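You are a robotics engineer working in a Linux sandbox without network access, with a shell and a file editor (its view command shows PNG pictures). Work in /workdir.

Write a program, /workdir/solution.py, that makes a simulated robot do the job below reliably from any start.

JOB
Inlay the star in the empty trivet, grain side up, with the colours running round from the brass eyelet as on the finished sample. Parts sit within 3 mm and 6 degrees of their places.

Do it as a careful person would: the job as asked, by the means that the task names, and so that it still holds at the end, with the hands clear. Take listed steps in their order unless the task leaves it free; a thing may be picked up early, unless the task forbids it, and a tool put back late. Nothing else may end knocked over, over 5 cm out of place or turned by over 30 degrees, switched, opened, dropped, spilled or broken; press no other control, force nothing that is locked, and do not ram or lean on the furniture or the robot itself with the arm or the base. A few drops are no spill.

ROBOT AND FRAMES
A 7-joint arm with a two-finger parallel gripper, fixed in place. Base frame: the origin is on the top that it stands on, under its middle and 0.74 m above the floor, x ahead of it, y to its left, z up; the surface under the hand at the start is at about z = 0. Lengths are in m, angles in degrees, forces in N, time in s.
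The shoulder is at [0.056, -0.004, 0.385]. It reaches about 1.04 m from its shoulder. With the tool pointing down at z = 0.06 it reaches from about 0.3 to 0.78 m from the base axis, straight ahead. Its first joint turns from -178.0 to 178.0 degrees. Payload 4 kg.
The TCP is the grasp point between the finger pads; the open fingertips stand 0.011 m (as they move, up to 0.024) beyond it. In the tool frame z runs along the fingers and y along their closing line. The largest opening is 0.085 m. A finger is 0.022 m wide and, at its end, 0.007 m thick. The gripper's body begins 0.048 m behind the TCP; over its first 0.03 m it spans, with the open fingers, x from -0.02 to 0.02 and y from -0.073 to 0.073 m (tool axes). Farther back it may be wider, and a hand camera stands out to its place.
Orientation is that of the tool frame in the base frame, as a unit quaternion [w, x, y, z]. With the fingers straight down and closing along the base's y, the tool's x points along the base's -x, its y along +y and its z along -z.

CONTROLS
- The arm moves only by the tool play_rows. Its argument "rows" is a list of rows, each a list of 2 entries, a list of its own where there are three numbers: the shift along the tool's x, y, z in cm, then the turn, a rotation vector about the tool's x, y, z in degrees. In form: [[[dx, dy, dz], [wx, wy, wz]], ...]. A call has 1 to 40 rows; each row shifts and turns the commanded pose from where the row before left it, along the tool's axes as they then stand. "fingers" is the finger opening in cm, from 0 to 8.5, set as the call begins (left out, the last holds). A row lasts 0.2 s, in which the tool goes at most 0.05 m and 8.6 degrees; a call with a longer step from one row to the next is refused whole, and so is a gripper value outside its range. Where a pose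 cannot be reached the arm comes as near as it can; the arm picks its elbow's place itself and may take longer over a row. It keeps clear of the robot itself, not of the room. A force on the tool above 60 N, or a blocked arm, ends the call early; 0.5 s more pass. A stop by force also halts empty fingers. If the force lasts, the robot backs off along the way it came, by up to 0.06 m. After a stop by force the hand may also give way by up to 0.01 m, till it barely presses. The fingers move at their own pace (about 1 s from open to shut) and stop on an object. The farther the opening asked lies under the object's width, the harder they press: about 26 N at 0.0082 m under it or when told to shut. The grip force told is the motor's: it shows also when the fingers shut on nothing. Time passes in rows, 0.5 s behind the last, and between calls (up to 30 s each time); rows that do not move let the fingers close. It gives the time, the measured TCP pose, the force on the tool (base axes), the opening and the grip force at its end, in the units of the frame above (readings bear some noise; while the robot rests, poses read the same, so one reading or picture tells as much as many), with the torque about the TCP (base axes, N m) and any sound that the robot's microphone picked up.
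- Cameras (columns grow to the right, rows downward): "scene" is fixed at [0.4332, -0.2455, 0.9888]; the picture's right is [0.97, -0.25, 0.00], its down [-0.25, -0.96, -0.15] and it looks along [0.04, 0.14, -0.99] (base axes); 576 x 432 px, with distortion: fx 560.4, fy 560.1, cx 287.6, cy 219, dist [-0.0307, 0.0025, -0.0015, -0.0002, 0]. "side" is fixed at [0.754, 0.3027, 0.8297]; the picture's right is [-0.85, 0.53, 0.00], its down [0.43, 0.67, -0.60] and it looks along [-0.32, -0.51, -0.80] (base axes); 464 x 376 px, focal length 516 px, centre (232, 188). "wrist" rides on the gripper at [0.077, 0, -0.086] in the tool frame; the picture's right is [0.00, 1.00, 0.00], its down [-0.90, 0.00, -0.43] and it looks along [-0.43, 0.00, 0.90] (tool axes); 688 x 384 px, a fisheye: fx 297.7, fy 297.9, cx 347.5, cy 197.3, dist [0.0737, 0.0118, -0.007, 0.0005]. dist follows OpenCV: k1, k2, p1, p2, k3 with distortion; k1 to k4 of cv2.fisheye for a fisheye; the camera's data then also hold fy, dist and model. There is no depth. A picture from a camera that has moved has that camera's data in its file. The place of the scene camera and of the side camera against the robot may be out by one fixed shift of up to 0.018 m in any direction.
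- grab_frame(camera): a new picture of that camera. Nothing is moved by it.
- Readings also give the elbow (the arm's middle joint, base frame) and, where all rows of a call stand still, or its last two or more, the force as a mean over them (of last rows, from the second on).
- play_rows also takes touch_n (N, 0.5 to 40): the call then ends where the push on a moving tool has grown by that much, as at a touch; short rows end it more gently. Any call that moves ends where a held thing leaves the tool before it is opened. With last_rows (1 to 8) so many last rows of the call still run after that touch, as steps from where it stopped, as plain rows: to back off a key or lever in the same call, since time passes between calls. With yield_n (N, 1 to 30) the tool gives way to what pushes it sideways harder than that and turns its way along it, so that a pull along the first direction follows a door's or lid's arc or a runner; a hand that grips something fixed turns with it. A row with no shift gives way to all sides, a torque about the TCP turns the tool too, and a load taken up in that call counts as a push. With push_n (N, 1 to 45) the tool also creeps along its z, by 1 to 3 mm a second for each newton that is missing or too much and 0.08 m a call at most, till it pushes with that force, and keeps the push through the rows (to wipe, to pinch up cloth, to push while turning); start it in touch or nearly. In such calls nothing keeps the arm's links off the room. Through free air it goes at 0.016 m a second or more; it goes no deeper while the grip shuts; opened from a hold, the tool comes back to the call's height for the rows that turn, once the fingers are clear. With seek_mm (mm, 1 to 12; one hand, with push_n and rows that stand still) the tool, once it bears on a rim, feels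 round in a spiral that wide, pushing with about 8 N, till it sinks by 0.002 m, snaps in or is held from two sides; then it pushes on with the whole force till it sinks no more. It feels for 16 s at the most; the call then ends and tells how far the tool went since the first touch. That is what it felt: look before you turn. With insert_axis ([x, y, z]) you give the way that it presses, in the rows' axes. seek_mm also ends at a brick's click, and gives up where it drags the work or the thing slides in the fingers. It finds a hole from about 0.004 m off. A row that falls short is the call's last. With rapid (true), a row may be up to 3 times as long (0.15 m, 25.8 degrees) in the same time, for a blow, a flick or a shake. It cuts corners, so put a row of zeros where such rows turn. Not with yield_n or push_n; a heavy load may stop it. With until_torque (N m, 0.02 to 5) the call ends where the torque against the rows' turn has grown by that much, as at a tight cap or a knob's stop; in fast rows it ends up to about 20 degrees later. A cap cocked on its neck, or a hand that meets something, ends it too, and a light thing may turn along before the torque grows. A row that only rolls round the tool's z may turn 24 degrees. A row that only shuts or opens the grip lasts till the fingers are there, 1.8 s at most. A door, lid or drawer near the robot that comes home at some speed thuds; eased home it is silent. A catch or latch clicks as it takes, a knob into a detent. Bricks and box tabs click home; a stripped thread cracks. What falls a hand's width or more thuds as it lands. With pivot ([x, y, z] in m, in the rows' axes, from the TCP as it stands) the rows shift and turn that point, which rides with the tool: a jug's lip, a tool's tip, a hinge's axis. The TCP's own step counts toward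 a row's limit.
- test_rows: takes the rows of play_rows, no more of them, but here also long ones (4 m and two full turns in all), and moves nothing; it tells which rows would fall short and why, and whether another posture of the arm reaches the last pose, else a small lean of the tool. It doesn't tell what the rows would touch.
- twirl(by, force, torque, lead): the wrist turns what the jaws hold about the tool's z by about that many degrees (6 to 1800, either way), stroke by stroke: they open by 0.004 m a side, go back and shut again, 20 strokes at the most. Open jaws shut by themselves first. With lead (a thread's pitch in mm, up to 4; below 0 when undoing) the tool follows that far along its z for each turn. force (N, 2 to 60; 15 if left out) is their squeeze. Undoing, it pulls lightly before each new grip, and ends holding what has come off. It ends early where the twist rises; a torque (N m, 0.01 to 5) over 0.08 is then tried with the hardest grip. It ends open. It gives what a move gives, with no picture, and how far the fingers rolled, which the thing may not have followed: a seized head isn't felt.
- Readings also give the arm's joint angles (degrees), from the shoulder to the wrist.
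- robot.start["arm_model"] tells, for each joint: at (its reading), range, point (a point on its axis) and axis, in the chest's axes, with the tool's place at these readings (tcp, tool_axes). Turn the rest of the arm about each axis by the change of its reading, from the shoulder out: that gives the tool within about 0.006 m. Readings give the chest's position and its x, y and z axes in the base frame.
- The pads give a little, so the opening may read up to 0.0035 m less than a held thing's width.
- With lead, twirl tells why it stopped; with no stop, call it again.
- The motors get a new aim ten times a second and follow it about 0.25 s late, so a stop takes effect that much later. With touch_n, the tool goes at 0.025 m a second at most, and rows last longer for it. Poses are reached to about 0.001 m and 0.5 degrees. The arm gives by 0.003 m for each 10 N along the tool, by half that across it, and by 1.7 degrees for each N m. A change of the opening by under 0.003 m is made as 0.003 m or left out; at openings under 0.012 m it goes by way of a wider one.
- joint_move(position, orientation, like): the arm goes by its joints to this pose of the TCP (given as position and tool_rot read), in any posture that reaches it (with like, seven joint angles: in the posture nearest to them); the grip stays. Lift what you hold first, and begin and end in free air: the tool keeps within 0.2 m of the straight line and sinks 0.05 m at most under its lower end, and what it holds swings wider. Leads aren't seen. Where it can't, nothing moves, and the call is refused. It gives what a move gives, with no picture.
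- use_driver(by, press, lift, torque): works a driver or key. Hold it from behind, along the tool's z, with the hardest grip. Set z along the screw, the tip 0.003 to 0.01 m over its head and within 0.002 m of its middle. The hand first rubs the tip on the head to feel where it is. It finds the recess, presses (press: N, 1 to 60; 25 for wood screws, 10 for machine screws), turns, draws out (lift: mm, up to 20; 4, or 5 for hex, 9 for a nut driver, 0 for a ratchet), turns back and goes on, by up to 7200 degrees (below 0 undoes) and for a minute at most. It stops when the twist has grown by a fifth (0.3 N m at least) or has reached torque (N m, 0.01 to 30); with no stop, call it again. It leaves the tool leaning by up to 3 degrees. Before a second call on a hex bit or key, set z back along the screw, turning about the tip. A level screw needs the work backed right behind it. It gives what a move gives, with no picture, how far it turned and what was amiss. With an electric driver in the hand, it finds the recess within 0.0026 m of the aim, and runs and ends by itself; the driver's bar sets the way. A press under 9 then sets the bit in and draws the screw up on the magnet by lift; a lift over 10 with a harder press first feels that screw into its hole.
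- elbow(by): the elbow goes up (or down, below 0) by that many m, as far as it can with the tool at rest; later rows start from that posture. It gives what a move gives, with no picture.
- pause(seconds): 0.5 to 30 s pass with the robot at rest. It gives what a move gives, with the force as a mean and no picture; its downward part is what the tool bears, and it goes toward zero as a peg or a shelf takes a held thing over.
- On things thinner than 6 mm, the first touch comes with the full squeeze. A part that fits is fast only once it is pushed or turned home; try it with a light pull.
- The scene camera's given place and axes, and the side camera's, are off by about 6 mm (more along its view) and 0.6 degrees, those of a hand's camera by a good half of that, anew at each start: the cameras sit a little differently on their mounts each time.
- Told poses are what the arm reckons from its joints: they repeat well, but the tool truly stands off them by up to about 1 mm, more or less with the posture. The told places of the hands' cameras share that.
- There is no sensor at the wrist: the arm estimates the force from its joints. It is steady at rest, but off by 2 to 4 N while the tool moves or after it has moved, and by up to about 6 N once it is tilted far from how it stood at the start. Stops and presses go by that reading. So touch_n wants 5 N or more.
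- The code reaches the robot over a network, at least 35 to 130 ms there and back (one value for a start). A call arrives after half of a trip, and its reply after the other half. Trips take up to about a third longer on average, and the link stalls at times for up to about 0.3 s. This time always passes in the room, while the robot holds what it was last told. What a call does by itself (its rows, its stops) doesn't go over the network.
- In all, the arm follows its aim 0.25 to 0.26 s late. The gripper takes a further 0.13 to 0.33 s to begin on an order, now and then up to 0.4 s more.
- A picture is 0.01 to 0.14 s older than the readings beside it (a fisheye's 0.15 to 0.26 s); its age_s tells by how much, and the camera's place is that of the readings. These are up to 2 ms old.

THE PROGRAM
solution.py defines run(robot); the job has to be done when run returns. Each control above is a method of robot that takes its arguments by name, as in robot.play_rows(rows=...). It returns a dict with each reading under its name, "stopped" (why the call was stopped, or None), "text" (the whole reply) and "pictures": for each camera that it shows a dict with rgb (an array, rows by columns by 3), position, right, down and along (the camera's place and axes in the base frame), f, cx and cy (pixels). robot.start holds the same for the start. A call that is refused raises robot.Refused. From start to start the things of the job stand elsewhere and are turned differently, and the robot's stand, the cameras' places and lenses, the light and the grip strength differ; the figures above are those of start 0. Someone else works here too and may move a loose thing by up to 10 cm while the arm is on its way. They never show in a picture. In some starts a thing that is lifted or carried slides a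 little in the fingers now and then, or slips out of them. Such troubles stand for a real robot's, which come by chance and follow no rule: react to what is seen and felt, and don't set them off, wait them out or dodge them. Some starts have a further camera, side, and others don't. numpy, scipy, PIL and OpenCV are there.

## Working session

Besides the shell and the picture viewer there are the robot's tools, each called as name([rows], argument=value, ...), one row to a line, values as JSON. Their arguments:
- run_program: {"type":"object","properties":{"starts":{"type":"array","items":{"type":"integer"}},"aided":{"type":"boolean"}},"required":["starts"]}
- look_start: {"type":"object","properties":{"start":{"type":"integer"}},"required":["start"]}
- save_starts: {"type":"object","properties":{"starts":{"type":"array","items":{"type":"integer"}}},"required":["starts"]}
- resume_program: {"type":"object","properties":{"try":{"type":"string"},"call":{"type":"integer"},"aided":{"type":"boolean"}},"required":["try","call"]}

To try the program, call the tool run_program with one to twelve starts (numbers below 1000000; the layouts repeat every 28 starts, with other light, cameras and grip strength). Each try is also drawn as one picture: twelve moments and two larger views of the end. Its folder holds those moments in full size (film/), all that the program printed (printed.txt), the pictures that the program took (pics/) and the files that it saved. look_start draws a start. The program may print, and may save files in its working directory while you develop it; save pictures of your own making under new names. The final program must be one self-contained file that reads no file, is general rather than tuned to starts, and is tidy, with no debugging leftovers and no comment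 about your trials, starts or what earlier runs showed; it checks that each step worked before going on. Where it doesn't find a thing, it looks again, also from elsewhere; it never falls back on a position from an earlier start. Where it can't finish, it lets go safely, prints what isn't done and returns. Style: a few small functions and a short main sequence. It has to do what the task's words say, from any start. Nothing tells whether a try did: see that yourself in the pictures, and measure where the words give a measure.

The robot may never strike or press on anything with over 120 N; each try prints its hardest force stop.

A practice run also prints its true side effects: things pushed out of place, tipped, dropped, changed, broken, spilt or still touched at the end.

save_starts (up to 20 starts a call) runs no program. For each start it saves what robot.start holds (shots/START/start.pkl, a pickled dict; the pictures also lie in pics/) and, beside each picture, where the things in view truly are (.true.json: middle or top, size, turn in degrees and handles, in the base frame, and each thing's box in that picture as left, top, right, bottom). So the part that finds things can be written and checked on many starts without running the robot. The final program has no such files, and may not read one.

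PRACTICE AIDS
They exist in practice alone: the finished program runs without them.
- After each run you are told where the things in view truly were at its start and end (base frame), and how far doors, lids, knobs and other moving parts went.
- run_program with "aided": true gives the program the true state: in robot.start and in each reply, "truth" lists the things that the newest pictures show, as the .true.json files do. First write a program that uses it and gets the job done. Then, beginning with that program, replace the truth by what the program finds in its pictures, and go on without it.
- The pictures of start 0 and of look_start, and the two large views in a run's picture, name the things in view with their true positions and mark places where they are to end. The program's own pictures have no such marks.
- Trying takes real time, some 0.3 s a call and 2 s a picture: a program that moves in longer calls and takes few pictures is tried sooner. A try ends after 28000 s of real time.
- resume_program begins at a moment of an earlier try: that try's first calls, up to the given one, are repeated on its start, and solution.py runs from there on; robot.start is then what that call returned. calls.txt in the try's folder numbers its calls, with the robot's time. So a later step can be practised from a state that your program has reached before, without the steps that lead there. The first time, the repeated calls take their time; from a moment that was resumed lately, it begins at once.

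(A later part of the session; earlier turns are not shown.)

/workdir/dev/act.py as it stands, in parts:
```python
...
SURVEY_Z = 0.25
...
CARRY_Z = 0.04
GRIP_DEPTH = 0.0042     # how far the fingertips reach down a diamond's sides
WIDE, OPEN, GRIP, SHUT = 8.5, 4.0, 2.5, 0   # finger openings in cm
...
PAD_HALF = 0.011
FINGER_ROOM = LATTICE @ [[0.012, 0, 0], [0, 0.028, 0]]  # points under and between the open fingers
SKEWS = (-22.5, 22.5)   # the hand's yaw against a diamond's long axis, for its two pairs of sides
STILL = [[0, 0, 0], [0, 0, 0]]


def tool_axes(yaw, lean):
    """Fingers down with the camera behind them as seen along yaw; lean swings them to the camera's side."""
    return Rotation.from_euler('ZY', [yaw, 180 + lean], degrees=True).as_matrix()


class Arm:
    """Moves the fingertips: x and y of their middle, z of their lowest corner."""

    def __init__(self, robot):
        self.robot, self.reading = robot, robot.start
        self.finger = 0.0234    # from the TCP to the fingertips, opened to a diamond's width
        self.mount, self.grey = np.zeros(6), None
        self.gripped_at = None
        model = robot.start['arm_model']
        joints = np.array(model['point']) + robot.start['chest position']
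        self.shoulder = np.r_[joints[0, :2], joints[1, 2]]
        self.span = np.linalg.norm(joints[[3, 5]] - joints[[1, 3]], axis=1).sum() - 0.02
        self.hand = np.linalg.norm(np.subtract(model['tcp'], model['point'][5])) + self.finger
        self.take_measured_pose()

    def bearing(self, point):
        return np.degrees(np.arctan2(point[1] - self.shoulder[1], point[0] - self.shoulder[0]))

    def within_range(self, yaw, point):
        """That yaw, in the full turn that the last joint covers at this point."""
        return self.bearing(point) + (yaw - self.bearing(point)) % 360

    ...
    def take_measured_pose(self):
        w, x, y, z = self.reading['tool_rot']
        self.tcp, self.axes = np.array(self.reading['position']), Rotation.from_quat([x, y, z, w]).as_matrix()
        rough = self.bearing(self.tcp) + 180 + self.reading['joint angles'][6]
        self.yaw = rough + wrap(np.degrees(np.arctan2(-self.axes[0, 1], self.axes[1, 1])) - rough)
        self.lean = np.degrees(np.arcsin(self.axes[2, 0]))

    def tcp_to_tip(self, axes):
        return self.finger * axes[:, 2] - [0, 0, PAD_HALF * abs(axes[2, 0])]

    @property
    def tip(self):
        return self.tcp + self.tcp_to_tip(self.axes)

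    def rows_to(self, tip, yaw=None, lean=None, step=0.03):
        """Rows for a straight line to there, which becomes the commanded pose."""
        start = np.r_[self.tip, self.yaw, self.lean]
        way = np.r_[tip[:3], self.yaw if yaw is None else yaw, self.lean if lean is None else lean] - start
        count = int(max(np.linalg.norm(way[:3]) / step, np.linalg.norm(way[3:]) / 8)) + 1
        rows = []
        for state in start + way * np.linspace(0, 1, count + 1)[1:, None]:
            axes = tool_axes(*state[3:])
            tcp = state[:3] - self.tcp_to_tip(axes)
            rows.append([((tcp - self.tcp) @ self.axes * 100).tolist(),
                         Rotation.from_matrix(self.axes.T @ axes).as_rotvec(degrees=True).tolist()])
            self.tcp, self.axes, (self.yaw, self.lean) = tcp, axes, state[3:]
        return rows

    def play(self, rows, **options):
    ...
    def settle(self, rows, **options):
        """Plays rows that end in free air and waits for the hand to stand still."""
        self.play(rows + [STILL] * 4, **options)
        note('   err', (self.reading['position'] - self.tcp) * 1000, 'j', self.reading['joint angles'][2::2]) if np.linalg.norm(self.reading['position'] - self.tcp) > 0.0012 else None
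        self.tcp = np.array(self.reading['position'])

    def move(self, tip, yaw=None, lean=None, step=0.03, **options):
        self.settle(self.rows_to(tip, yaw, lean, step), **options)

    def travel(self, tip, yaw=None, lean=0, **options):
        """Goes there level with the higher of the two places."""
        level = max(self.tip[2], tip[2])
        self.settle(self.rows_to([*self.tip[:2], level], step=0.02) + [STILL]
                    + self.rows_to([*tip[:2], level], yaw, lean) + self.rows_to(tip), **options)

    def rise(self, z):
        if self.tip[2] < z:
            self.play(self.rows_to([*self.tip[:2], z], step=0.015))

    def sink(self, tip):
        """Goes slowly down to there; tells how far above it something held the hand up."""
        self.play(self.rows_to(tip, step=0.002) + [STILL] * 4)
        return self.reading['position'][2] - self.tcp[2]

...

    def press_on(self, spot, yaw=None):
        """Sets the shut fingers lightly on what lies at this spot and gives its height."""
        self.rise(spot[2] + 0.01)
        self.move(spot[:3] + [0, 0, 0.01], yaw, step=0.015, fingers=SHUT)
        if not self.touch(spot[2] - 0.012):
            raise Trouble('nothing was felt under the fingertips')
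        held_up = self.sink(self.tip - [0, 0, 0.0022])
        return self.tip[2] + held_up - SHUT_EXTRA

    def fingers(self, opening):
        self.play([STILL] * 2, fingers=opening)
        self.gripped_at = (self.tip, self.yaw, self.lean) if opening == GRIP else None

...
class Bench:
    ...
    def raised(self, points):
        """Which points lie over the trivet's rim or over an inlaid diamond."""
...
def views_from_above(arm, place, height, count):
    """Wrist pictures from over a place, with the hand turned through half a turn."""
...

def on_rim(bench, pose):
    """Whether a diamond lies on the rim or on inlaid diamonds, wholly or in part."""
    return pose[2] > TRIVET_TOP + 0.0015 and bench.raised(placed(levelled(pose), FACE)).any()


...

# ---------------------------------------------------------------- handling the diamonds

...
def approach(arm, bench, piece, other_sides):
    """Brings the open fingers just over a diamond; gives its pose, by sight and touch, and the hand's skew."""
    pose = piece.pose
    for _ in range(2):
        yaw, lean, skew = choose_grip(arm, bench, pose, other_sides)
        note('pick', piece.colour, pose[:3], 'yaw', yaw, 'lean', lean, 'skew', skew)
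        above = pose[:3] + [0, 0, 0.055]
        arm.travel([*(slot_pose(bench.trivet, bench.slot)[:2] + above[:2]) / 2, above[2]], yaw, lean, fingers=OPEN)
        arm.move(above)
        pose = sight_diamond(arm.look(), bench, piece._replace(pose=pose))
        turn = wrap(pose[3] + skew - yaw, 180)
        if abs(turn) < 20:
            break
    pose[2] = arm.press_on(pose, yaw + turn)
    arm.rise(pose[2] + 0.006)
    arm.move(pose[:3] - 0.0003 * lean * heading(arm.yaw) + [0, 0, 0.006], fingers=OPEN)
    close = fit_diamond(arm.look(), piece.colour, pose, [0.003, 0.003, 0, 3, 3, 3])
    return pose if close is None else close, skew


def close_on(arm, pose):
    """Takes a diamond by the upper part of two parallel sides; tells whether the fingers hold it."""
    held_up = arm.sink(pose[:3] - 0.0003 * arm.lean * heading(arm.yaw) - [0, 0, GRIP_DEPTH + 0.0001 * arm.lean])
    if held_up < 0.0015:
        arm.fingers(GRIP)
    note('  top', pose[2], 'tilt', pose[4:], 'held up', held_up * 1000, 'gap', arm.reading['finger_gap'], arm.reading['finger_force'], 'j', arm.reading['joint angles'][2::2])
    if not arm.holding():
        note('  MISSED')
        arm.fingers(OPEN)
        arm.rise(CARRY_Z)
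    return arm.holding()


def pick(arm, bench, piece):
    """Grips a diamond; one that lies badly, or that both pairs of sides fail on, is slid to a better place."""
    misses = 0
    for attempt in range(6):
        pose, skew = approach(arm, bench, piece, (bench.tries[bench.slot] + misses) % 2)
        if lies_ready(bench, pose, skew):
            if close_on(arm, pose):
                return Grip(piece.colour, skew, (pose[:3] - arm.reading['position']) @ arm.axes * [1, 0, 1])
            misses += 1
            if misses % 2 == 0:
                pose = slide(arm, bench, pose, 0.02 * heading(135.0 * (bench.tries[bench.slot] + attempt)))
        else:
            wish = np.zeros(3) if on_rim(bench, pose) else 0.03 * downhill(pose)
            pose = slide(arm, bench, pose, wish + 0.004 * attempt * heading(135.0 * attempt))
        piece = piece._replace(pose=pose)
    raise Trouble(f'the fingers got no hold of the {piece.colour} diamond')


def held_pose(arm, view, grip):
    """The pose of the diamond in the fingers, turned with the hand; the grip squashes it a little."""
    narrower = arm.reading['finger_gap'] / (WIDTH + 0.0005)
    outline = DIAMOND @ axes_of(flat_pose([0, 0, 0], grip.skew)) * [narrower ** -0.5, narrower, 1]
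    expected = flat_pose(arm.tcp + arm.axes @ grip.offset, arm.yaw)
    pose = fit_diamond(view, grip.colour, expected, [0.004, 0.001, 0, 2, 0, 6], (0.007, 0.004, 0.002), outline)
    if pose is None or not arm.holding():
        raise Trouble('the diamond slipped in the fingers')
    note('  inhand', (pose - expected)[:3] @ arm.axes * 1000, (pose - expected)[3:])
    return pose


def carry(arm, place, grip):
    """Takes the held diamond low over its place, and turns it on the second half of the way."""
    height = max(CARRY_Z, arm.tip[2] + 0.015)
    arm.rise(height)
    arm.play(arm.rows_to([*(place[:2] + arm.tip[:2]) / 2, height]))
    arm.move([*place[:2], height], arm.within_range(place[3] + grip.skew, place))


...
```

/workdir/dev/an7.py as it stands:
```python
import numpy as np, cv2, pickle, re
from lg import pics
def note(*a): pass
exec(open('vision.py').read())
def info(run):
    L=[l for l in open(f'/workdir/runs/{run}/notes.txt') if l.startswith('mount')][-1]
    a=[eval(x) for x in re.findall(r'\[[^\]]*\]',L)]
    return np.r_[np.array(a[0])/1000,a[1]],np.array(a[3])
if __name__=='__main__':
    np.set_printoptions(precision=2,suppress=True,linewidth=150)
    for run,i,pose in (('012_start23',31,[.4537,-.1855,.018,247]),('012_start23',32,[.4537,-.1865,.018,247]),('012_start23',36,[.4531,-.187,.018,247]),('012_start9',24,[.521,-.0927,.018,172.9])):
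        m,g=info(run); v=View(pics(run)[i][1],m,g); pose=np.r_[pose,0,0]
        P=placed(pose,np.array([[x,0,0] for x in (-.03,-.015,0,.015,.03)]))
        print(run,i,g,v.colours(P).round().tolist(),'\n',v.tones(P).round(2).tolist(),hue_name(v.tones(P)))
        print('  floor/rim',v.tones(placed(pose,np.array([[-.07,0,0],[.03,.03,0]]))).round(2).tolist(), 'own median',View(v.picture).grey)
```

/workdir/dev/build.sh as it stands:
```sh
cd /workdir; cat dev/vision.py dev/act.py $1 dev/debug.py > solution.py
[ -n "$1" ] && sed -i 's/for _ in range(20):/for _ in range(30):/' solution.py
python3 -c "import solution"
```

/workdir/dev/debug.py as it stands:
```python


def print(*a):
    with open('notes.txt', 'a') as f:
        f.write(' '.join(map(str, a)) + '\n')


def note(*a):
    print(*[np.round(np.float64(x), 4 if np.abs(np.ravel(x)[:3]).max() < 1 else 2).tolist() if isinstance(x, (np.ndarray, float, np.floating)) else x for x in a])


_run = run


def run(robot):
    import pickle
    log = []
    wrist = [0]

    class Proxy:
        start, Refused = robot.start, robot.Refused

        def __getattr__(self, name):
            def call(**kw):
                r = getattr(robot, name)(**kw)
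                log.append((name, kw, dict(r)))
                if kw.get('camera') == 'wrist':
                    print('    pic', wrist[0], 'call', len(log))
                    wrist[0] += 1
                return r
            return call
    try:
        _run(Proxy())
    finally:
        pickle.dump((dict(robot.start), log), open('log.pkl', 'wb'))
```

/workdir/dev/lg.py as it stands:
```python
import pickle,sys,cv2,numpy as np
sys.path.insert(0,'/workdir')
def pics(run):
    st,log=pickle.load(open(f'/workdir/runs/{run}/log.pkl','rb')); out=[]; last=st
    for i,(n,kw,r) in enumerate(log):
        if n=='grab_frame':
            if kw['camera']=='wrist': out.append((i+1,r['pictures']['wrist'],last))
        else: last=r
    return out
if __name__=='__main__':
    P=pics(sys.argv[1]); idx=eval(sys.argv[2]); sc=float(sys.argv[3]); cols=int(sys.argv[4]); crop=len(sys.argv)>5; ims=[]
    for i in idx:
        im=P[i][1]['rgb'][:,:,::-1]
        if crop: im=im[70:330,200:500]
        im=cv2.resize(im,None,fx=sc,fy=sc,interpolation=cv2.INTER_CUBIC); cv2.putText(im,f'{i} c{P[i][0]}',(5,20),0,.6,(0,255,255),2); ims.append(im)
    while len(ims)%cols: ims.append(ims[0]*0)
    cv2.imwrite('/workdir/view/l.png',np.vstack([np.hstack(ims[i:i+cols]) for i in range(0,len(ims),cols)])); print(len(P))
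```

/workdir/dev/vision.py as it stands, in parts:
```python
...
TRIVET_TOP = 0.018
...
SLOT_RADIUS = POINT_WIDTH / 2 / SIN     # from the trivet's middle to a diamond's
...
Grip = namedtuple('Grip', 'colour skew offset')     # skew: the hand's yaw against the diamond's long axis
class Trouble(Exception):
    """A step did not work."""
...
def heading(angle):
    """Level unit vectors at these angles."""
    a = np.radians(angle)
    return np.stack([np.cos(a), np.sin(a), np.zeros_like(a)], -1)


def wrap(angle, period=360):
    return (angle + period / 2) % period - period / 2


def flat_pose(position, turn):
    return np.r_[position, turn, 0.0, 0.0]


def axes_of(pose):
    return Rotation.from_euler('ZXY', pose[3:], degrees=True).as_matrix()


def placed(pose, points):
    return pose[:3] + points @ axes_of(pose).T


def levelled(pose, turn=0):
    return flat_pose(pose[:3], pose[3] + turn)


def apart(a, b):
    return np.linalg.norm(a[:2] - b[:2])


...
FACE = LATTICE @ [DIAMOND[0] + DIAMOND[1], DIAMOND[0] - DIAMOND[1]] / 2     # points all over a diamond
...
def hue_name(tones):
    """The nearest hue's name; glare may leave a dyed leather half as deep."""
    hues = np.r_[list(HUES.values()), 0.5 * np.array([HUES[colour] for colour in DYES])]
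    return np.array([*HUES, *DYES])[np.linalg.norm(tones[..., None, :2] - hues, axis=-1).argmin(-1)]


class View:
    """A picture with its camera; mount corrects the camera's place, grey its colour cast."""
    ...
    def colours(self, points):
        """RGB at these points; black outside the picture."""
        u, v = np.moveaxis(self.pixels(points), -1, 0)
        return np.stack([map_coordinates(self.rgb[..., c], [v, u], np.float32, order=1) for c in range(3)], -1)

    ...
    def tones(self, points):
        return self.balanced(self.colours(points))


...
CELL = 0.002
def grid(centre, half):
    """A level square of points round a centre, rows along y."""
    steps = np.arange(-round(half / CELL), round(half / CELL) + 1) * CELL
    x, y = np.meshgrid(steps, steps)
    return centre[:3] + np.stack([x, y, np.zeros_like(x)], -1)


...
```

```bash
cd /workdir/dev && awk '/SLOT 1 try 1/,/SLOT 1 try 2/' ../runs/013_start4/notes.txt | grep -v "star\|LAID" | sed 's/\([0-9]\.[0-9][0-9][0-9]\)[0-9]*/\1/g' | cut -c1-130 | head -62; awk '/SLOT 3 try 1/,/SLOT 3 try 2/' ../runs/013_start4/notes.txt | grep "pic \|top\|slid " | head -22 | cut -c1-130
```

```text
SLOT 1 try 1 t 253.2
pick green [0.549, -0.055, 0.018] yaw 322.5 lean 0 skew 22.5
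    pic 28 call 122
   fit green [552.19, -53.05, 18.93, 118.61, 24.47, -0.33] [9.0, 9.0, 9.0, 9.0]
    pic 29 call 129
   fit green [554.5, -52.8, 14.58, 117.61, 23.73, 2.4] [9.0, 9.0, 9.0, 9.0]
  SLIDE low at [0.0, 0.0, 0.0] by [25.98, 15.0, 0.0] fault 9.78 0.0 to [580.48, -37.8, 14.58]
  slid 14.18 6.03 [-1.7, -2.6, 6.0]
pick green [0.580, -0.037, 0.014] yaw 320.11 lean 0 skew 22.5
   err [0.48, 0.3, -1.85] j [-22.2, 33.1, 121.8]
    pic 30 call 139
   fit green [556.85, -50.6, 11.82, 117.36, 16.19, 5.87] [9.0, 9.0, 9.0, 9.0]
    pic 31 call 146
   fit green [556.69, -50.96, 12.89, 118.68, 21.66, 2.01] [9.0, 8.0, 9.0, 9.0]
  SLIDE low at [0.0, 0.0, 0.0] by [22.98, 19.28, 0.0] fault 6.22 0.0 to [579.68, -31.68, 12.89]
  slid 13.39 5.92 [-0.7, -1.9, 7.9]
pick green [0.579, -0.031, 0.012] yaw 321.18 lean 0 skew 22.5
   err [-0.02, 1.04, -1.46] j [-23.0, 35.3, 119.9]
    pic 32 call 156
   fit green [559.23, -49.08, 10.21, 118.64, 14.03, 4.03] [9.0, 8.0, 8.0, 9.0]
    pic 33 call 163
   fit green [559.27, -49.35, 12.3, 119.21, 19.74, 1.82] [8.0, 9.0, 9.0, 9.0]
  SLIDE low at [0.0, 0.0, 0.0] by [24.43, 8.89, 0.0] fault 3.11 0.0 to [583.7, -40.46, 12.3]
  slid 12.3 5.61 [0.6, 0.2, 3.8]
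pick green [0.583, -0.040, 0.012] yaw 321.71 lean 0 skew 22.5
   err [-0.73, -0.08, -1.17] j [-24.3, 36.9, 119.7]
    pic 34 call 173
   fit green [562.47, -50.13, 10.93, 118.55, 15.47, 6.13] [9.0, 9.0, 9.0, 9.0]
    pic 35 call 180
   fit green [563.27, -50.79, 11.79, 119.17, 18.44, 2.76] [9.0, 8.0, 9.0, 9.0]
  SLIDE low at [0.0, 0.0, 0.0] by [32.17, 27.0, 0.0] fault 1.78 0.0 to [595.44, -23.8, 11.79]
  slid 11.89 1.29 [-1.3, -4.3, 4.6]
pick green [0.595, -0.023, 0.011] yaw 321.67 lean 0 skew 22.5
   err [0.5, 0.89, -1.46] j [-25.1, 37.7, 117.6]
    pic 36 call 190
   fit green [566.42, -49.18, 5.96, 119.37, 0.59, 0.19] [9.0, 9.0, 9.0, 9.0]
    pic 37 call 197
   fit green [566.61, -49.35, 6.31, 119.23, 1.68, -1.26] [9.0, 7.0, 9.0, 9.0]
  top 0.006 tilt [1.68, -1.26] held up 5.49 gap 0.040 2.0 j [-23.9, 38.0, 116.3]
  MISSED
pick green [0.566, -0.049, 0.006] yaw 96.73 lean 0 skew -22.5
    pic 38 call 203
   fit green [565.88, -48.57, 7.02, 119.09, 3.0, 1.56] [9.0, 9.0, 9.0, 9.0]
    pic 39 call 210
   fit green [566.22, -48.15, 6.43, 119.06, 3.76, 1.66] [9.0, 9.0, 9.0, 9.0]
  top 0.006 tilt [3.76, 1.66] held up 5.3 gap 0.040 2.2 j [26.2, -39.7, -45.9]
  MISSED
  SLIDE low at [0.0, 0.0, 0.0] by [0.0, 20.0, 0.0] fault 0.0 0.0 to [566.22, -28.15, 6.43]
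  slid 6.4 7.13 [0.8, -2.9, 5.3]
Trouble: the fingers got no hold of the green diamond
   err [0.48, 0.37, -1.17] j [27.0, -36.0, -35.6]
    pic 40 call 223
   err [0.588, -0.948, 0.633] j [48.6, -22.9, -65.7]
    pic 41 call 225
    pic 42 call 227
   red [0.575, 0.097, 0.018] 120.0 1.61
   red [0.549, -0.254, 0.018] 18.0 1.87
   green [0.685, -0.124, 0.018] 24.0 1.38
   green [0.559, -0.034, 0.018] 120.0 1.44
   cream [0.541, 0.041, 0.018] 120.0 1.01
   cream [-0.014, 0.057, 0.018] 90.0 0.202
   cream [0.615, -0.190, 0.018] 18.0 0.868
    pic 73 call 385
    pic 74 call 392
  top 0.0065 tilt [-2.87, -1.12] held up 5.07 gap 0.0403 2.0 j [-5.1, 8.3, 19.1]
    pic 75 call 398
    pic 76 call 405
  top 0.0065 tilt [1.74, -1.56] held up 5.4 gap 0.0408 2.9 j [-14.6, 24.0, 50.8]
  slid 6.53 6.93 [0.4, 2.4, 5.7]
    pic 77 call 417
    pic 78 call 424
  slid 6.43 7.07 [3.2, -2.1, 5.7]
    pic 79 call 434
    pic 80 call 441
  top 0.0065 tilt [1.98, 0.55] held up 5.28 gap 0.0403 1.8 j [-4.7, 7.8, 20.9]
    pic 81 call 447
    pic 82 call 454
  top 0.0063 tilt [2.4, -1.17] held up 5.26 gap 0.0403 2.2 j [-14.7, 23.8, 53.1]
  slid 6.49 7.2 [-2.0, 0.8, 6.1]
    pic 83 call 466
    pic 84 call 473
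  top 0.0063 tilt [-3.86, -1.44] held up 2.5 gap 0.04 0.2 j [-4.4, 7.7, 21.5]
    pic 85 call 480
    pic 86 call 482
```

```bash
cd /workdir/dev && python3 lg.py 013_start4 "[28,30,34,36,37,38,73,75,83]" 1.4 3 c
```

```text
165
```

View /workdir/view/l.png

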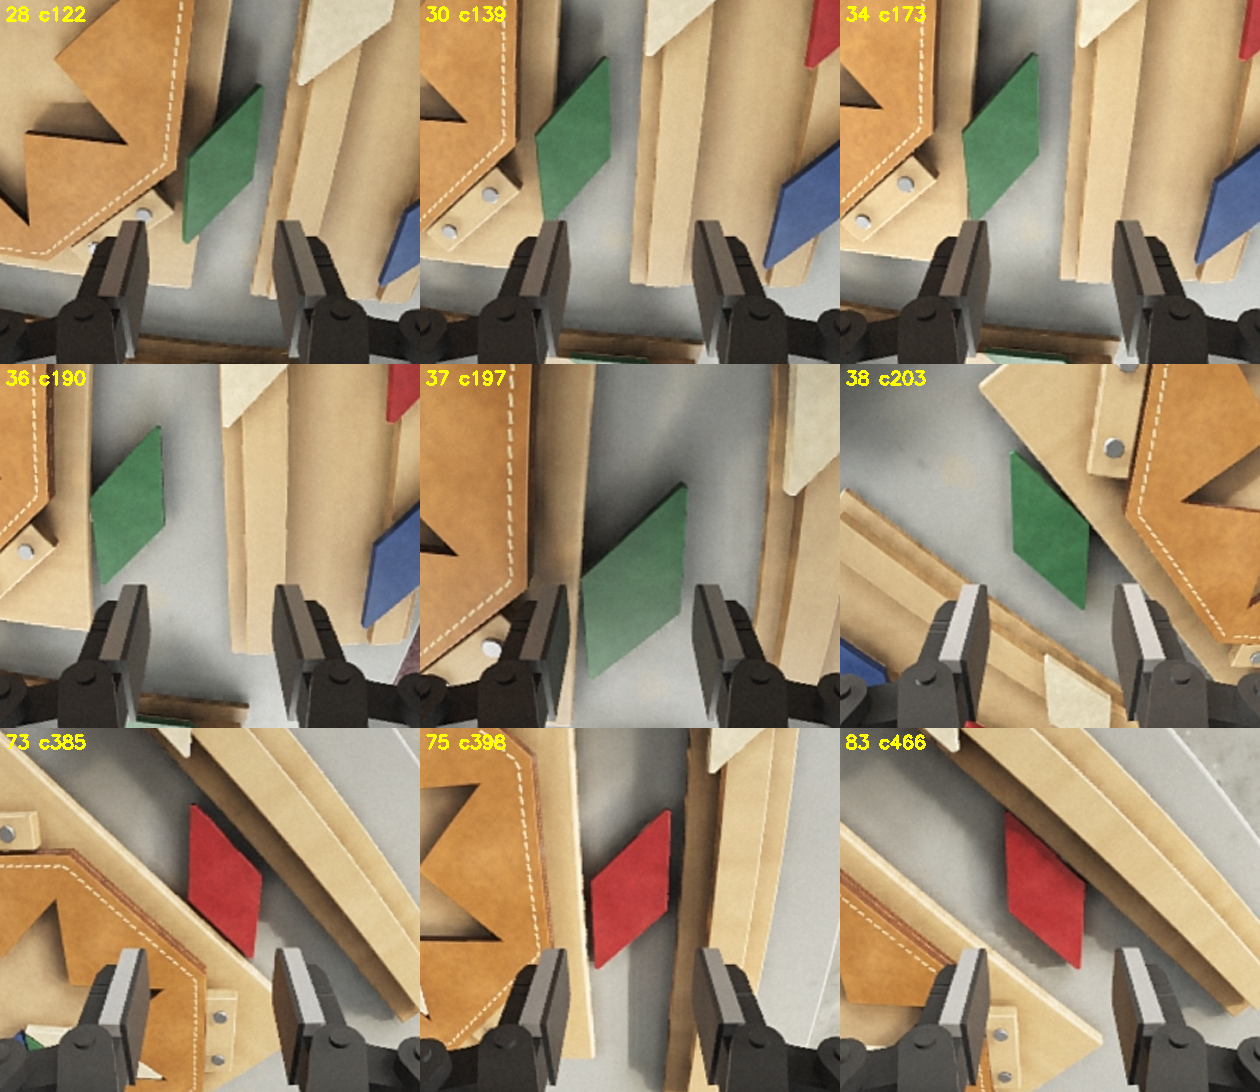

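```bash
cd /workdir/dev && cat > an8.py <<'E'
from an7 import *
import os
ims=[]
for run in ('013_start4','013_start9','012_start23','012_start17','012_start2','012_start6'):
    f=f'/workdir/runs/{run}/notes.txt'
    if not os.path.exists(f): os.system(f'cp /workdir/runs/{run}/printed.txt {f}')
    m,g=info(run); t=np.array(eval([l for l in open(f) if l.startswith('trivet')][-1][7:]))
    P=pics(run); hi=[p for p in P if p[1]['position'][2]>0.3][2:4]
    vs=[View(p[1],m,g) for p in hi]
    G=grid(np.r_[t[:2],0.003],.3)
    d=np.max([np.linalg.norm(v.tones(G)[...,:2],axis=-1)*(v.colours(G).max(-1)>40) for v in vs],0)
    im=np.zeros(d.shape+(3,),np.uint8); im[d>.1]=(0,0,255); im[d>.15]=(0,200,255); im[d>.2]=(255,255,255)
    ims.append(cv2.resize(im,None,fx=1.4,fy=1.4,interpolation=0))
cv2.imwrite('/workdir/view/l.png',np.vstack([np.hstack(ims[:3]),np.hstack(ims[3:])]))
E
python3 an8.py
```

```text
(no output)
```

View /workdir/view/l.png

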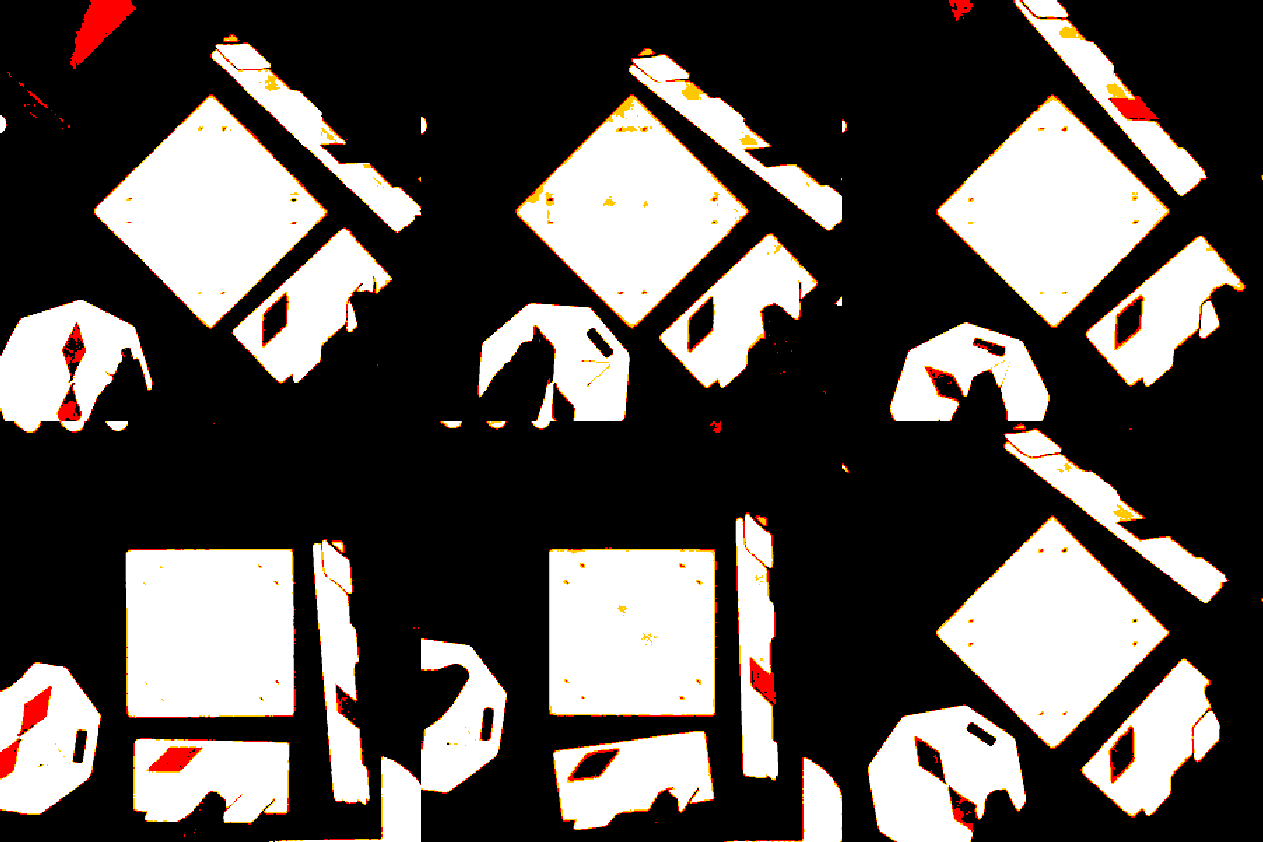

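```bash
cd /workdir/dev && python3 - <<'E'
a=open('act.py').read()
def rep(x,y):
    global a
    assert a.count(x)==1,(a.count(x),x)
    a=a.replace(x,y)
rep('''def tool_axes(yaw, lean):
    """Fingers down with the camera behind them as seen along yaw; lean swings them to the camera's side."""
    return Rotation.from_euler('ZY', [yaw, 180 + lean], degrees=True).as_matrix()


class Arm:
    """Moves the fingertips: x and y of their middle, z of their lowest corner."""
''','''def tool_axes(yaw, lean):
    """Fingers down with the camera behind them as seen along yaw; lean swings them to the camera's side."""
    return Rotation.from_euler('ZY', [yaw, 180 + lean], degrees=True).as_matrix()


def tilted(tilt):
    return Rotation.from_rotvec([*tilt, 0], degrees=True).as_matrix()


class Arm:
    """Moves the fingertips: x and y of their middle, z of their lowest corner.

    The hand has a yaw, a lean to reach far, and a tilt about x and y to suit a sloping diamond."""
''')
rep("        self.gripped_at = None\n        model","        self.tilt, self.gripped_at = LEVEL, None\n        model")
rep('''        self.yaw = rough + wrap(np.degrees(np.arctan2(-self.axes[0, 1], self.axes[1, 1])) - rough)
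        self.lean = np.degrees(np.arcsin(self.axes[2, 0]))

    def tcp_to_tip(self, axes):
        return self.finger * axes[:, 2] - [0, 0, PAD_HALF * abs(axes[2, 0])]

    @property
    def tip(self):
        return self.tcp + self.tcp_to_tip(self.axes)

    def rows_to(self, tip, yaw=None, lean=None, step=0.03):
        """Rows for a straight line to there, which becomes the commanded pose."""
        start = np.r_[self.tip, self.yaw, self.lean]
        way = np.r_[tip[:3], self.yaw if yaw is None else yaw, self.lean if lean is None else lean] - start
        count = int(max(np.linalg.norm(way[:3]) / step, np.linalg.norm(way[3:]) / 8)) + 1
        rows = []
        for state in start + way * np.linspace(0, 1, count + 1)[1:, None]:
            axes = tool_axes(*state[3:])
            tcp = state[:3] - self.tcp_to_tip(axes)
            rows.append([((tcp - self.tcp) @ self.axes * 100).tolist(),
                         Rotation.from_matrix(self.axes.T @ axes).as_rotvec(degrees=True).tolist()])
            self.tcp, self.axes, (self.yaw, self.lean) = tcp, axes, state[3:]
        return rows
''','''        axes = tilted(self.tilt).T @ self.axes
        self.yaw = rough + wrap(np.degrees(np.arctan2(-axes[0, 1], axes[1, 1])) - rough)
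        self.lean = np.degrees(np.arcsin(axes[2, 0]))

    @property
    def tip(self):
        return self.tcp + self.finger * self.axes[:, 2] - [0, 0, PAD_HALF * abs(np.sin(np.radians(self.lean)))]

    def over(self, pose, height):
        """Where the fingertips are when their pads stand this high over a diamond's middle."""
        return pose[:3] + tilted(self.tilt) @ ([0, 0, height] - 0.0003 * self.lean * heading(self.yaw))

    def rows_to(self, tip, yaw=None, lean=None, tilt=None, step=0.03):
        """Rows for a straight line to there, which becomes the commanded pose."""
        start = self.tip, self.yaw, self.lean, self.tilt
        end = np.hstack([old if new is None else new for old, new in zip(start, (tip[:3], yaw, lean, tilt))])
        way = np.abs(end - np.hstack(start))
        count = int(max(np.linalg.norm(way[:3]) / step, np.hypot(way[3], way[4:].sum()) / 8)) + 1
        rows = []
        for state in np.linspace(np.hstack(start), end, count + 1)[1:]:
            tcp, axes = self.tcp, self.axes
            self.yaw, self.lean, self.tilt = state[3], state[4], state[5:]
            self.axes = tilted(self.tilt) @ tool_axes(self.yaw, self.lean)
            self.tcp = tcp + state[:3] - self.tip
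            rows.append([((self.tcp - tcp) @ axes * 100).tolist(),
                         Rotation.from_matrix(axes.T @ self.axes).as_rotvec(degrees=True).tolist()])
        return rows
''')
rep('''    def move(self, tip, yaw=None, lean=None, step=0.03, **options):
        self.settle(self.rows_to(tip, yaw, lean, step), **options)
''','''    def move(self, tip, yaw=None, lean=None, tilt=None, step=0.03, **options):
        self.settle(self.rows_to(tip, yaw, lean, tilt, step), **options)
''')
rep("self.rows_to([*tip[:2], level], yaw, lean) +","self.rows_to([*tip[:2], level], yaw, lean, LEVEL) +")
rep('''    def press_on(self, spot, yaw=None):
        """Sets the shut fingers lightly on what lies at this spot and gives its height."""
        self.rise(spot[2] + 0.01)
        self.move(spot[:3] + [0, 0, 0.01], yaw, step=0.015, fingers=SHUT)
''','''    def press_on(self, spot, yaw=None, tilt=LEVEL):
        """Sets the shut fingers lightly on what lies at this spot and gives its height."""
        self.rise(spot[2] + 0.01)
        self.move(spot[:3] + [0, 0, 0.01], yaw, tilt=tilt, step=0.015, fingers=SHUT)
''')
rep("STILL = [[0, 0, 0], [0, 0, 0]]","LEVEL, NO_SHIFT = np.zeros(2), np.zeros(3)\nSTILL = [[0, 0, 0], [0, 0, 0]]")
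i=a.index('def on_rim('); j=a.index('# ---------------------------------------------------------------- handling')
a=a[:i]+'''def tilt_of(pose):
    """The tilt about x and y of a diamond that clearly slopes; level for any other."""
    tilt = np.degrees(np.cross([0, 0, 1], axes_of(pose)[:, 2])[:2])
    return tilt if np.linalg.norm(tilt) > 7 else LEVEL


def on_rim(bench, pose):
    """Whether a diamond lies on the rim or on inlaid diamonds, wholly or in part."""
    face = placed(pose, FACE)
    return (bench.raised(face) & (face[:, 2] > TRIVET_TOP + 0.0035)).any()


def in_recess(bench, pose):
    return apart(pose, bench.trivet) < 0.07 and not on_rim(bench, pose)


def covered(raised, pose, points, shifts):
    """The share of a diamond's points that lie over something raised after each shift."""
    return raised(placed(pose, points) + shifts[..., None, :]).mean(-1)


def support(bench, pose, shifts):
    """How far within its footing on the rim a diamond's middle lies after each shift."""
    face = placed(levelled(pose), FACE)
    reach = (face - pose[:3]) @ heading(22.5 * np.arange(16)).T
    return np.where(bench.raised(face + shifts[..., None, :])[..., None], reach, -0.05).max(-2).min(-1)


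def lies_ready(bench, pose, skew):
    """False where the trivet's shape leaves a diamond on edge, or the fingers no room beside it."""
    if in_recess(bench, pose):
        return not covered(bench.raised, levelled(pose, skew), FINGER_ROOM, NO_SHIFT)
    return not on_rim(bench, pose) or support(bench, pose, NO_SHIFT) > 0.003


def woodwork(arm, bench):
    """Looks at the table; gives a function that tells which points lie over the rests, the board or a trivet."""
    points = grid(np.r_[bench.trivet[:2], 0.003], 0.45)
    taken = np.float32(np.any([np.isin(hue_name(view.tones(points)), ('wood', 'leather'))
                               for view in views_from_above(arm, bench.trivet, SURVEY_Z, 2)], 0))
    return lambda p: map_coordinates(taken, np.moveaxis((p - points[0, 0]) / CELL, -1, 0)[1::-1], order=1, cval=1) > 0.5


def way_onto_rim(bench, pose, wish):
    """A spot where the rim bears a diamond, and a short shift that lays it wholly on the rim."""
    shifts = heading(10.0 * np.arange(36))[:, None] * np.arange(0, 0.06, 0.002)[:, None]
    face = placed(pose, FACE)
    footing = face[bench.raised(face)]
    spot = footing[np.linalg.norm(footing - footing.mean(0), axis=1).argmin()]
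    cost = 20 * np.maximum(0.012 - support(bench, pose, shifts), 0) + np.linalg.norm(shifts - wish, axis=-1)
    cost[np.cumsum(~bench.raised(spot + shifts), 1) > 0] = np.inf
    return spot, shifts.reshape(-1, 3)[cost.argmin()]


def way_to_room(raised, pose, wish):
    """A short shift along the ground, clear of what is raised, after which the fingers have room."""
    shifts = heading(2.0 * np.arange(180))[:, None] * np.arange(0, 0.2, 0.003)[:, None]
    overlap = covered(raised, pose, 0.97 * FACE, shifts)
    crowding = np.min([covered(raised, levelled(pose, skew), 1.1 * FINGER_ROOM, shifts) for skew in SKEWS], 0)
    cost = 5 * np.sqrt(crowding + overlap) + 0.09 * overlap.cumsum(1) + np.linalg.norm(shifts - wish, axis=-1)
    cost[np.cumsum(overlap > overlap[0, 0] + (0.4 if tilt_of(pose).any() else 0.08), 1) > 0] = np.inf
    note('  way', overlap[0, 0], crowding[0, 0], crowding.ravel()[cost.argmin()], cost.min())
    return shifts.reshape(-1, 3)[cost.argmin()]


def slide(arm, bench, pose, wish):
    """Drags a diamond under the fingertips to where it can be gripped, near the wish; gives its new pose."""
    spot, tilt = pose[:3], LEVEL
    if on_rim(bench, pose):
        spot, shift = way_onto_rim(bench, pose, wish)
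    elif in_recess(bench, pose):
        shift = way_to_room(bench.raised, pose, wish)
    else:
        yaw, lean, tilt = arm.yaw, arm.lean, tilt_of(pose)
        shift = way_to_room(woodwork(arm, bench), pose, wish)
        arm.travel(spot + [0, 0, 0.055], yaw, lean, fingers=SHUT)
    note('  SLIDE', 'rim' if on_rim(bench, pose) else 'recess' if in_recess(bench, pose) else 'table', 'at', (spot - pose[:3]) * 1000, 'by', shift * 1000, 'to', (pose[:3] + shift) * 1000, 'tilt', pose[4:])
    height = arm.press_on(spot, tilt=tilt)
    arm.play(arm.rows_to(arm.tip + shift, step=0.003) + [STILL], push_n=6)
    arm.take_measured_pose()
    note('  slid', height * 1000, arm.tip[2] * 1000, arm.reading['ft_force'])
    arm.rise(CARRY_Z)
    return flat_pose(pose[:3] + shift, pose[3])


'''+a[j:]
rep('''    pose[2] = arm.press_on(pose, yaw + turn)
    arm.rise(pose[2] + 0.006)
    arm.move(pose[:3] - 0.0003 * lean * heading(arm.yaw) + [0, 0, 0.006], fingers=OPEN)
''','''    pose[2] = arm.press_on(pose, yaw + turn, LEVEL if on_rim(bench, pose) else tilt_of(pose))
    arm.rise(pose[2] + 0.006)
    arm.move(arm.over(pose, 0.006), fingers=OPEN)
''')
rep("arm.sink(pose[:3] - 0.0003 * arm.lean * heading(arm.yaw) - [0, 0, GRIP_DEPTH + 0.0001 * arm.lean])","arm.sink(arm.over(pose, -GRIP_DEPTH - 0.0001 * arm.lean))")
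i=a.index('    misses = 0\n'); j=a.index('def held_pose(')
a=a[:i]+'''    misses = 0
    for attempt in range(bench.tries[bench.slot], bench.tries[bench.slot] + 6):
        pose, skew = approach(arm, bench, piece, attempt % 2)
        ready = lies_ready(bench, pose, skew)
        if ready and close_on(arm, pose):
            return Grip(piece.colour, skew, (pose[:3] - arm.reading['position']) @ arm.axes * [1, 0, 1])
        misses += 1
        if not ready or misses > 1:
            pose, misses = slide(arm, bench, pose, 0.003 * attempt * heading(135.0 * attempt)), 0
        piece = piece._replace(pose=pose)
    raise Trouble(f'the fingers got no hold of the {piece.colour} diamond')


'''+a[j:]
rep('''    """Takes the held diamond low over its place, and turns it on the second half of the way."""
    height = max(CARRY_Z, arm.tip[2] + 0.015)
    arm.rise(height)
    arm.play(arm.rows_to([*(place[:2] + arm.tip[:2]) / 2, height]))
    arm.move([*place[:2], height], arm.within_range(place[3] + grip.skew, place))
''','''    """Takes the held diamond low over its place and turns it there."""
    arm.rise(max(CARRY_Z, arm.tip[2] + 0.015))
    swing = arm.bearing(place) - arm.bearing(arm.tip)
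    arm.settle(arm.rows_to([*place[:2], arm.tip[2]], arm.yaw + swing, tilt=LEVEL)
               + arm.rows_to(arm.tip, arm.within_range(place[3] + grip.skew, place)))
''')
open('act.py','w').write(a)
E
cat > drop.py <<'E'


_carry, _dropped, _rng = carry, Counter(), []


def carry(arm, place, grip):
    if not _rng:
        _rng.append(np.random.default_rng(int(abs(place[0]) * 1e7)))
    if any(abs(wrap(place[3] - k)) < 10 for k in _dropped):
        return _carry(arm, place, grip)
    _dropped[place[3]] = 1
    rng = _rng[0]
    centre = place[:3] - SLOT_RADIUS * heading(place[3])
    arm.rise(max(CARRY_Z, arm.tip[2] + 0.015))
    start, yaw0 = arm.tip, arm.yaw
    swing = arm.bearing(place) - arm.bearing(start)
    end = np.r_[place[:2], start[2]]
    fs = np.linspace(0, 1, 200)
    mode = rng.choice(MODES)
    normal = heading(place[3] - 22.5 - 45 * (len(_dropped) - 1) + np.array([0, 90.]))
    box = np.abs((start + (end - start) * fs[:, None] - centre) @ normal.T).max(1)
    f = {'channel': fs[np.abs(box - rng.uniform(0.12, 0.14)).argmin()], 'any': rng.uniform(0.05, 1), 'turn': 1, 'trivet': rng.choice(fs[box < .1])}[mode]
    yaw = yaw0 + f * swing
    if mode == 'turn':
        yaw += rng.uniform() * (arm.within_range(place[3] + grip.skew, place) - yaw)
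    arm.move(start + f * (end - start), yaw, tilt=LEVEL)
    try:
        arm.fingers(6.0)
    finally:
        arm.gripped_at = None
        note('DROP', mode, f)
    raise Trouble('test drop')


MODES = ['channel']
E
sh build.sh dev/drop.py; awk '/SLOT 2 try 0/,/SLOT 3 try 0/' ../runs/013_start4/notes.txt | grep -v "star\|LAID\|fit [bg]" | grep "cream\|pic \|SLOT\|Trou" | cut -c1-130 | tr '\n' ';' | sed 's/  */ /g'
```

```text
SLOT 2 try 0 t 537.5;pick cream [0.5411, 0.0419, 0.018] yaw 97.5 lean 0 skew -22.5; pic 48 call 261; fit cream [539.59, 43.7, 20.8, 122.33, -2.43, -1.61] [9.0, 9.0, 9.0, 9.0]; pic 49 call 268; fit cream [539.61, 44.07, 19.53, 122.32, -2.92, -1.32] [8.0, 9.0, 9.0, 8.0];Trouble: test drop; pic 50 call 278; pic 51 call 280; pic 52 call 282; cream [0.6124, -0.1925, 0.018] 18.0 0.8272; cream [0.4464, -0.1125, 0.018] 24.0 0.666;SLOT 2 try 1 t 585.7;pick cream [0.4464, -0.1125, 0.018] yaw 181.5 lean 0 skew -22.5; pic 53 call 287;Trouble: the cream diamond is not where it was seen; pic 54 call 291; pic 55 call 293; pic 56 call 295; cream [0.6143, -0.1905, 0.018] 18.0 0.8311; cream [0.4463, -0.1125, 0.018] 24.0 0.6612;SLOT 2 try 2 t 625.5;pick cream [0.4463, -0.1125, 0.018] yaw 181.5 lean 0 skew -22.5; pic 57 call 300;Trouble: the cream diamond is not where it was seen; pic 58 call 304; pic 59 call 306; pic 60 call 308; cream [0.4404, -0.1183, 0.018] 24.0 1.43; cream [0.6124, -0.1923, 0.018] 18.0 0.8448;SLOT 2 try 3 t 667.2;pick cream [0.4404, -0.1183, 0.018] yaw 226.5 lean 0 skew 22.5; pic 61 call 313; fit cream [440.07, -117.33, 22.39, 22.7, 13.89, 4.48] [9.0, 8.0, 9.0, 9.0]; pic 62 call 320; fit cream [440.09, -117.6, 22.63, 23.64, 15.69, 2.59] [9.0, 5.0, 8.0, 7.0];pick cream [0.4145, -0.1131, 0.0226] yaw 226.14 lean 0 skew 22.5; pic 63 call 330; fit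 cream [417.51, -114.44, 24.29, 22.88, 0.33, 0.7] [9.0, 9.0, 9.0, 9.0]; pic 64 call 337; fit cream [416.88, -114.53, 24.23, 23.13, 1.98, -0.5] [9.0, 6.0, 9.0, 9.0]; pic 65 call 343; fit cream [418.4, -151.72, 43.63, 270.72, 0.0, 3.34] [9.0, 5.0, 6.0, 8.0]; pic 66 call 345; fit cream [417.75, -151.67, 27.03, 270.38, 0.0, 3.27] [9.0, 5.0, 7.0, 9.0]; pic 67 call 356; fit cream [418.69, -151.34, 18.49, 247.99, 0.0, 0.0] [9.0, 9.0, 9.0, 9.0];SLOT 3 try 0 t 760.8;
```

run_program(starts=[4,2])

```text
start 4: the program ran to its end; ended at 3652 s after 1596 calls; force stops 0; side effects: none; picture: runs/014_start4/film.png
truly, at the start (base frame, m): leather diamond middle [0.548, -0.255, 0.016], turned 21.0 degrees; leather diamond middle [0.522, 0.035, 0.016], turned 114.0 degrees; leather diamond middle [0.687, -0.124, 0.016], turned 21.0 degrees; leather diamond middle [0.64, 0.015, 0.016], turned 114.0 degrees; leather diamond middle [0.568, 0.083, 0.016], turned 114.0 degrees; leather diamond middle [0.617, -0.189, 0.016], turned 21.0 degrees; leather diamond middle [0.595, -0.033, 0.016], turned 114.0 degrees; leather diamond middle [0.479, -0.32, 0.016], turned 21.0 degrees; leaflet middle [0.112, -0.48, 0.133], turned -135.0 degrees; long inlay rest middle [0.583, -0.222, 0.007], turned 43.0 degrees; leather trivet middle [0.435, -0.109, 0.013], turned 45.0 degrees; cap nut middle [0.124, -0.234, 0.01], turned -45.0 degrees
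truly, at the end (base frame, m): leather diamond middle [0.452, -0.152, 0.015], turned 113.0 degrees; leather diamond middle [0.418, -0.151, 0.015], turned -112.0 degrees; leather diamond middle [0.476, -0.093, 0.015], turned 24.0 degrees; leather diamond middle [0.477, -0.127, 0.015], turned 158.0 degrees; leather diamond middle [0.613, 0.039, 0.016], turned 117.0 degrees; leather diamond middle [0.574, -0.161, 0.003], turned 22.0 degrees; leather diamond middle [0.393, -0.127, 0.015], turned 24.0 degrees; leather diamond middle [0.392, -0.092, 0.015], turned -22.0 degrees; long inlay rest middle [0.593, -0.232, 0.007], turned 40.0 degrees; leather trivet middle [0.435, -0.11, 0.013], turned 45.0 degrees; short inlay rest middle [0.63, -0.018, 0.007], turned 49.0 degrees

start 2: the program crashed; ended at 2385 s after 960 calls; force stops 1, the hardest at 69 N; side effects: star sample is still touched; picture: runs/014_start2/film.png
truly, at the start (base frame, m): leather diamond middle [0.609, 0.203, 0.016], turned 66.0 degrees; leather diamond middle [0.383, 0.41, 0.016], turned 149.0 degrees; leather diamond middle [0.615, 0.393, 0.016], turned 66.0 degrees; leather diamond middle [0.491, 0.461, 0.016], turned 149.0 degrees; leather diamond middle [0.392, 0.475, 0.016], turned 149.0 degrees; leather diamond middle [0.612, 0.298, 0.016], turned 66.0 degrees; leather diamond middle [0.482, 0.396, 0.016], turned 149.0 degrees; leather diamond middle [0.606, 0.108, 0.016], turned 66.0 degrees; leather trivet middle [0.435, 0.23, 0.013], turned 90.0 degrees; long inlay rest middle [0.611, 0.25, 0.007], turned 88.0 degrees; cap nut middle [0.303, -0.078, 0.01], turned 0.0 degrees; leaflet middle [0.469, -0.26, 0.133], turned -90.0 degrees; leather washer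 middle [0.303, -0.142, 0.004], turned -90.0 degrees; leather washer middle [0.239, -0.078, 0.004], turned -90.0 degrees; leather washer middle [0.303, -0.206, 0.004], turned -90.0 degrees
truly, at the end (base frame, m): leather diamond middle [0.591, 0.205, 0.007], turned 111.0 degrees; leather diamond middle [0.418, 0.272, 0.015], turned 113.0 degrees; leather diamond middle [0.453, 0.273, 0.015], turned 68.0 degrees; leather diamond middle [0.478, 0.248, 0.015], turned 23.0 degrees; leather diamond middle [0.478, 0.213, 0.015], turned -22.0 degrees; leather diamond middle [0.452, 0.189, 0.015], turned 113.0 degrees; leather diamond middle [0.418, 0.189, 0.015], turned -112.0 degrees; leather diamond middle [0.394, 0.213, 0.015], turned 23.0 degrees; finished sample middle [0.142, 0.334, 0.005], turned 98.0 degrees; short inlay rest middle [0.319, 0.455, 0.007], turned 73.0 degrees; leather trivet middle [0.436, 0.23, 0.013], turned 90.0 degrees; leather washer middle [0.175, -0.078, 0.004], turned -90.0 degrees; leather washer middle [0.228, -0.086, 0.004], turned -104.0 degrees; cap nut middle [0.303, -0.078, 0.01], turned 0.0 degrees
e "solution.py", line 901, in inlay
    grip = pick(arm, bench, piece)
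  File "solution.py", line 832, in pick
    pose, skew = approach(arm, bench, piece, attempt % 2)
                 ~~~~~~~~^^^^^^^^^^^^^^^^^^^^^^^^^^^^^^^^
  File "solution.py", line 802, in approach
    arm.travel([*(slot_pose(bench.trivet, bench.slot)[:2] + above[:2]) / 2, above[2]], yaw, lean, fingers=OPEN)
    ~~~~~~~~~~^^^^^^^^^^^^^^^^^^^^^^^^^^^^^^^^^^^^^^^^^^^^^^^^^^^^^^^^^^^^^^^^^^^^^^^^^^^^^^^^^^^^^^^^^^^^^^^^^
  File "solution.py", line 417, in travel
    self.settle(self.rows_to([*self.tip[:2], level], step=0.02) + [STILL]
    ~~~~~~~~~~~^^^^^^^^^^^^^^^^^^^^^^^^^^^^^^^^^^^^^^^^^^^^^^^^^^^^^^^^^^
                + self.rows_to([*tip[:2], level], yaw, lean, LEVEL) + self.rows_to(tip), **options)
                ^^^^^^^^^^^^^^^^^^^^^^^^^^^^^^^^^^^^^^^^^^^^^^^^^^^^^^^^^^^^^^^^^^^^^^^^^^^^^^^^^^^
  File "solution.py", line 407, in settle
    self.play(rows + [STILL] * 4, **options)
    ~~~~~~~~~^^^^^^^^^^^^^^^^^^^^^^^^^^^^^^^
  File "solution.py", line 403, in play
    raise Trouble(stopped)
<run_path>.Trouble: stopped in row 27: the force on the tool passed its limit at 69 N (the readings are from after the stop); the commanded pose is now the measured one

During handling of the above exception, another exception occurred:

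Traceback (most recent call last):
  File "solution.py", line 1009, in run
    _run(Proxy())
    ~~~~^^^^^^^^^
  File "solution.py", line 934, in run
    let_go(arm)
    ~~~~~~^^^^^
  File "solution.py", line 919, in let_go
    arm.rise(INSPECT_Z)
    ~~~~~~~~^^^^^^^^^^^
  File "solution.py", line 422, in rise
    self.play(self.rows_to([*self.tip[:2], z], step=0.015))
    ~~~~~~~~~^^^^^^^^^^^^^^^^^^^^^^^^^^^^^^^^^^^^^^^^^^^^^^
  File "solution.py", line 398, in play
    self.reading = self.robot.play_rows(rows=rows[first:first + 40], **options)
                   ~~~~~~~~~~~~~~~~~~~~^^^^^^^^^^^^^^^^^^^^^^^^^^^^^^^^^^^^^^^^
  File "solution.py", line 1001, in call
    r = getattr(robot, name)(**kw)
Refused: row 1 steps farther than a row can; nothing moved
```

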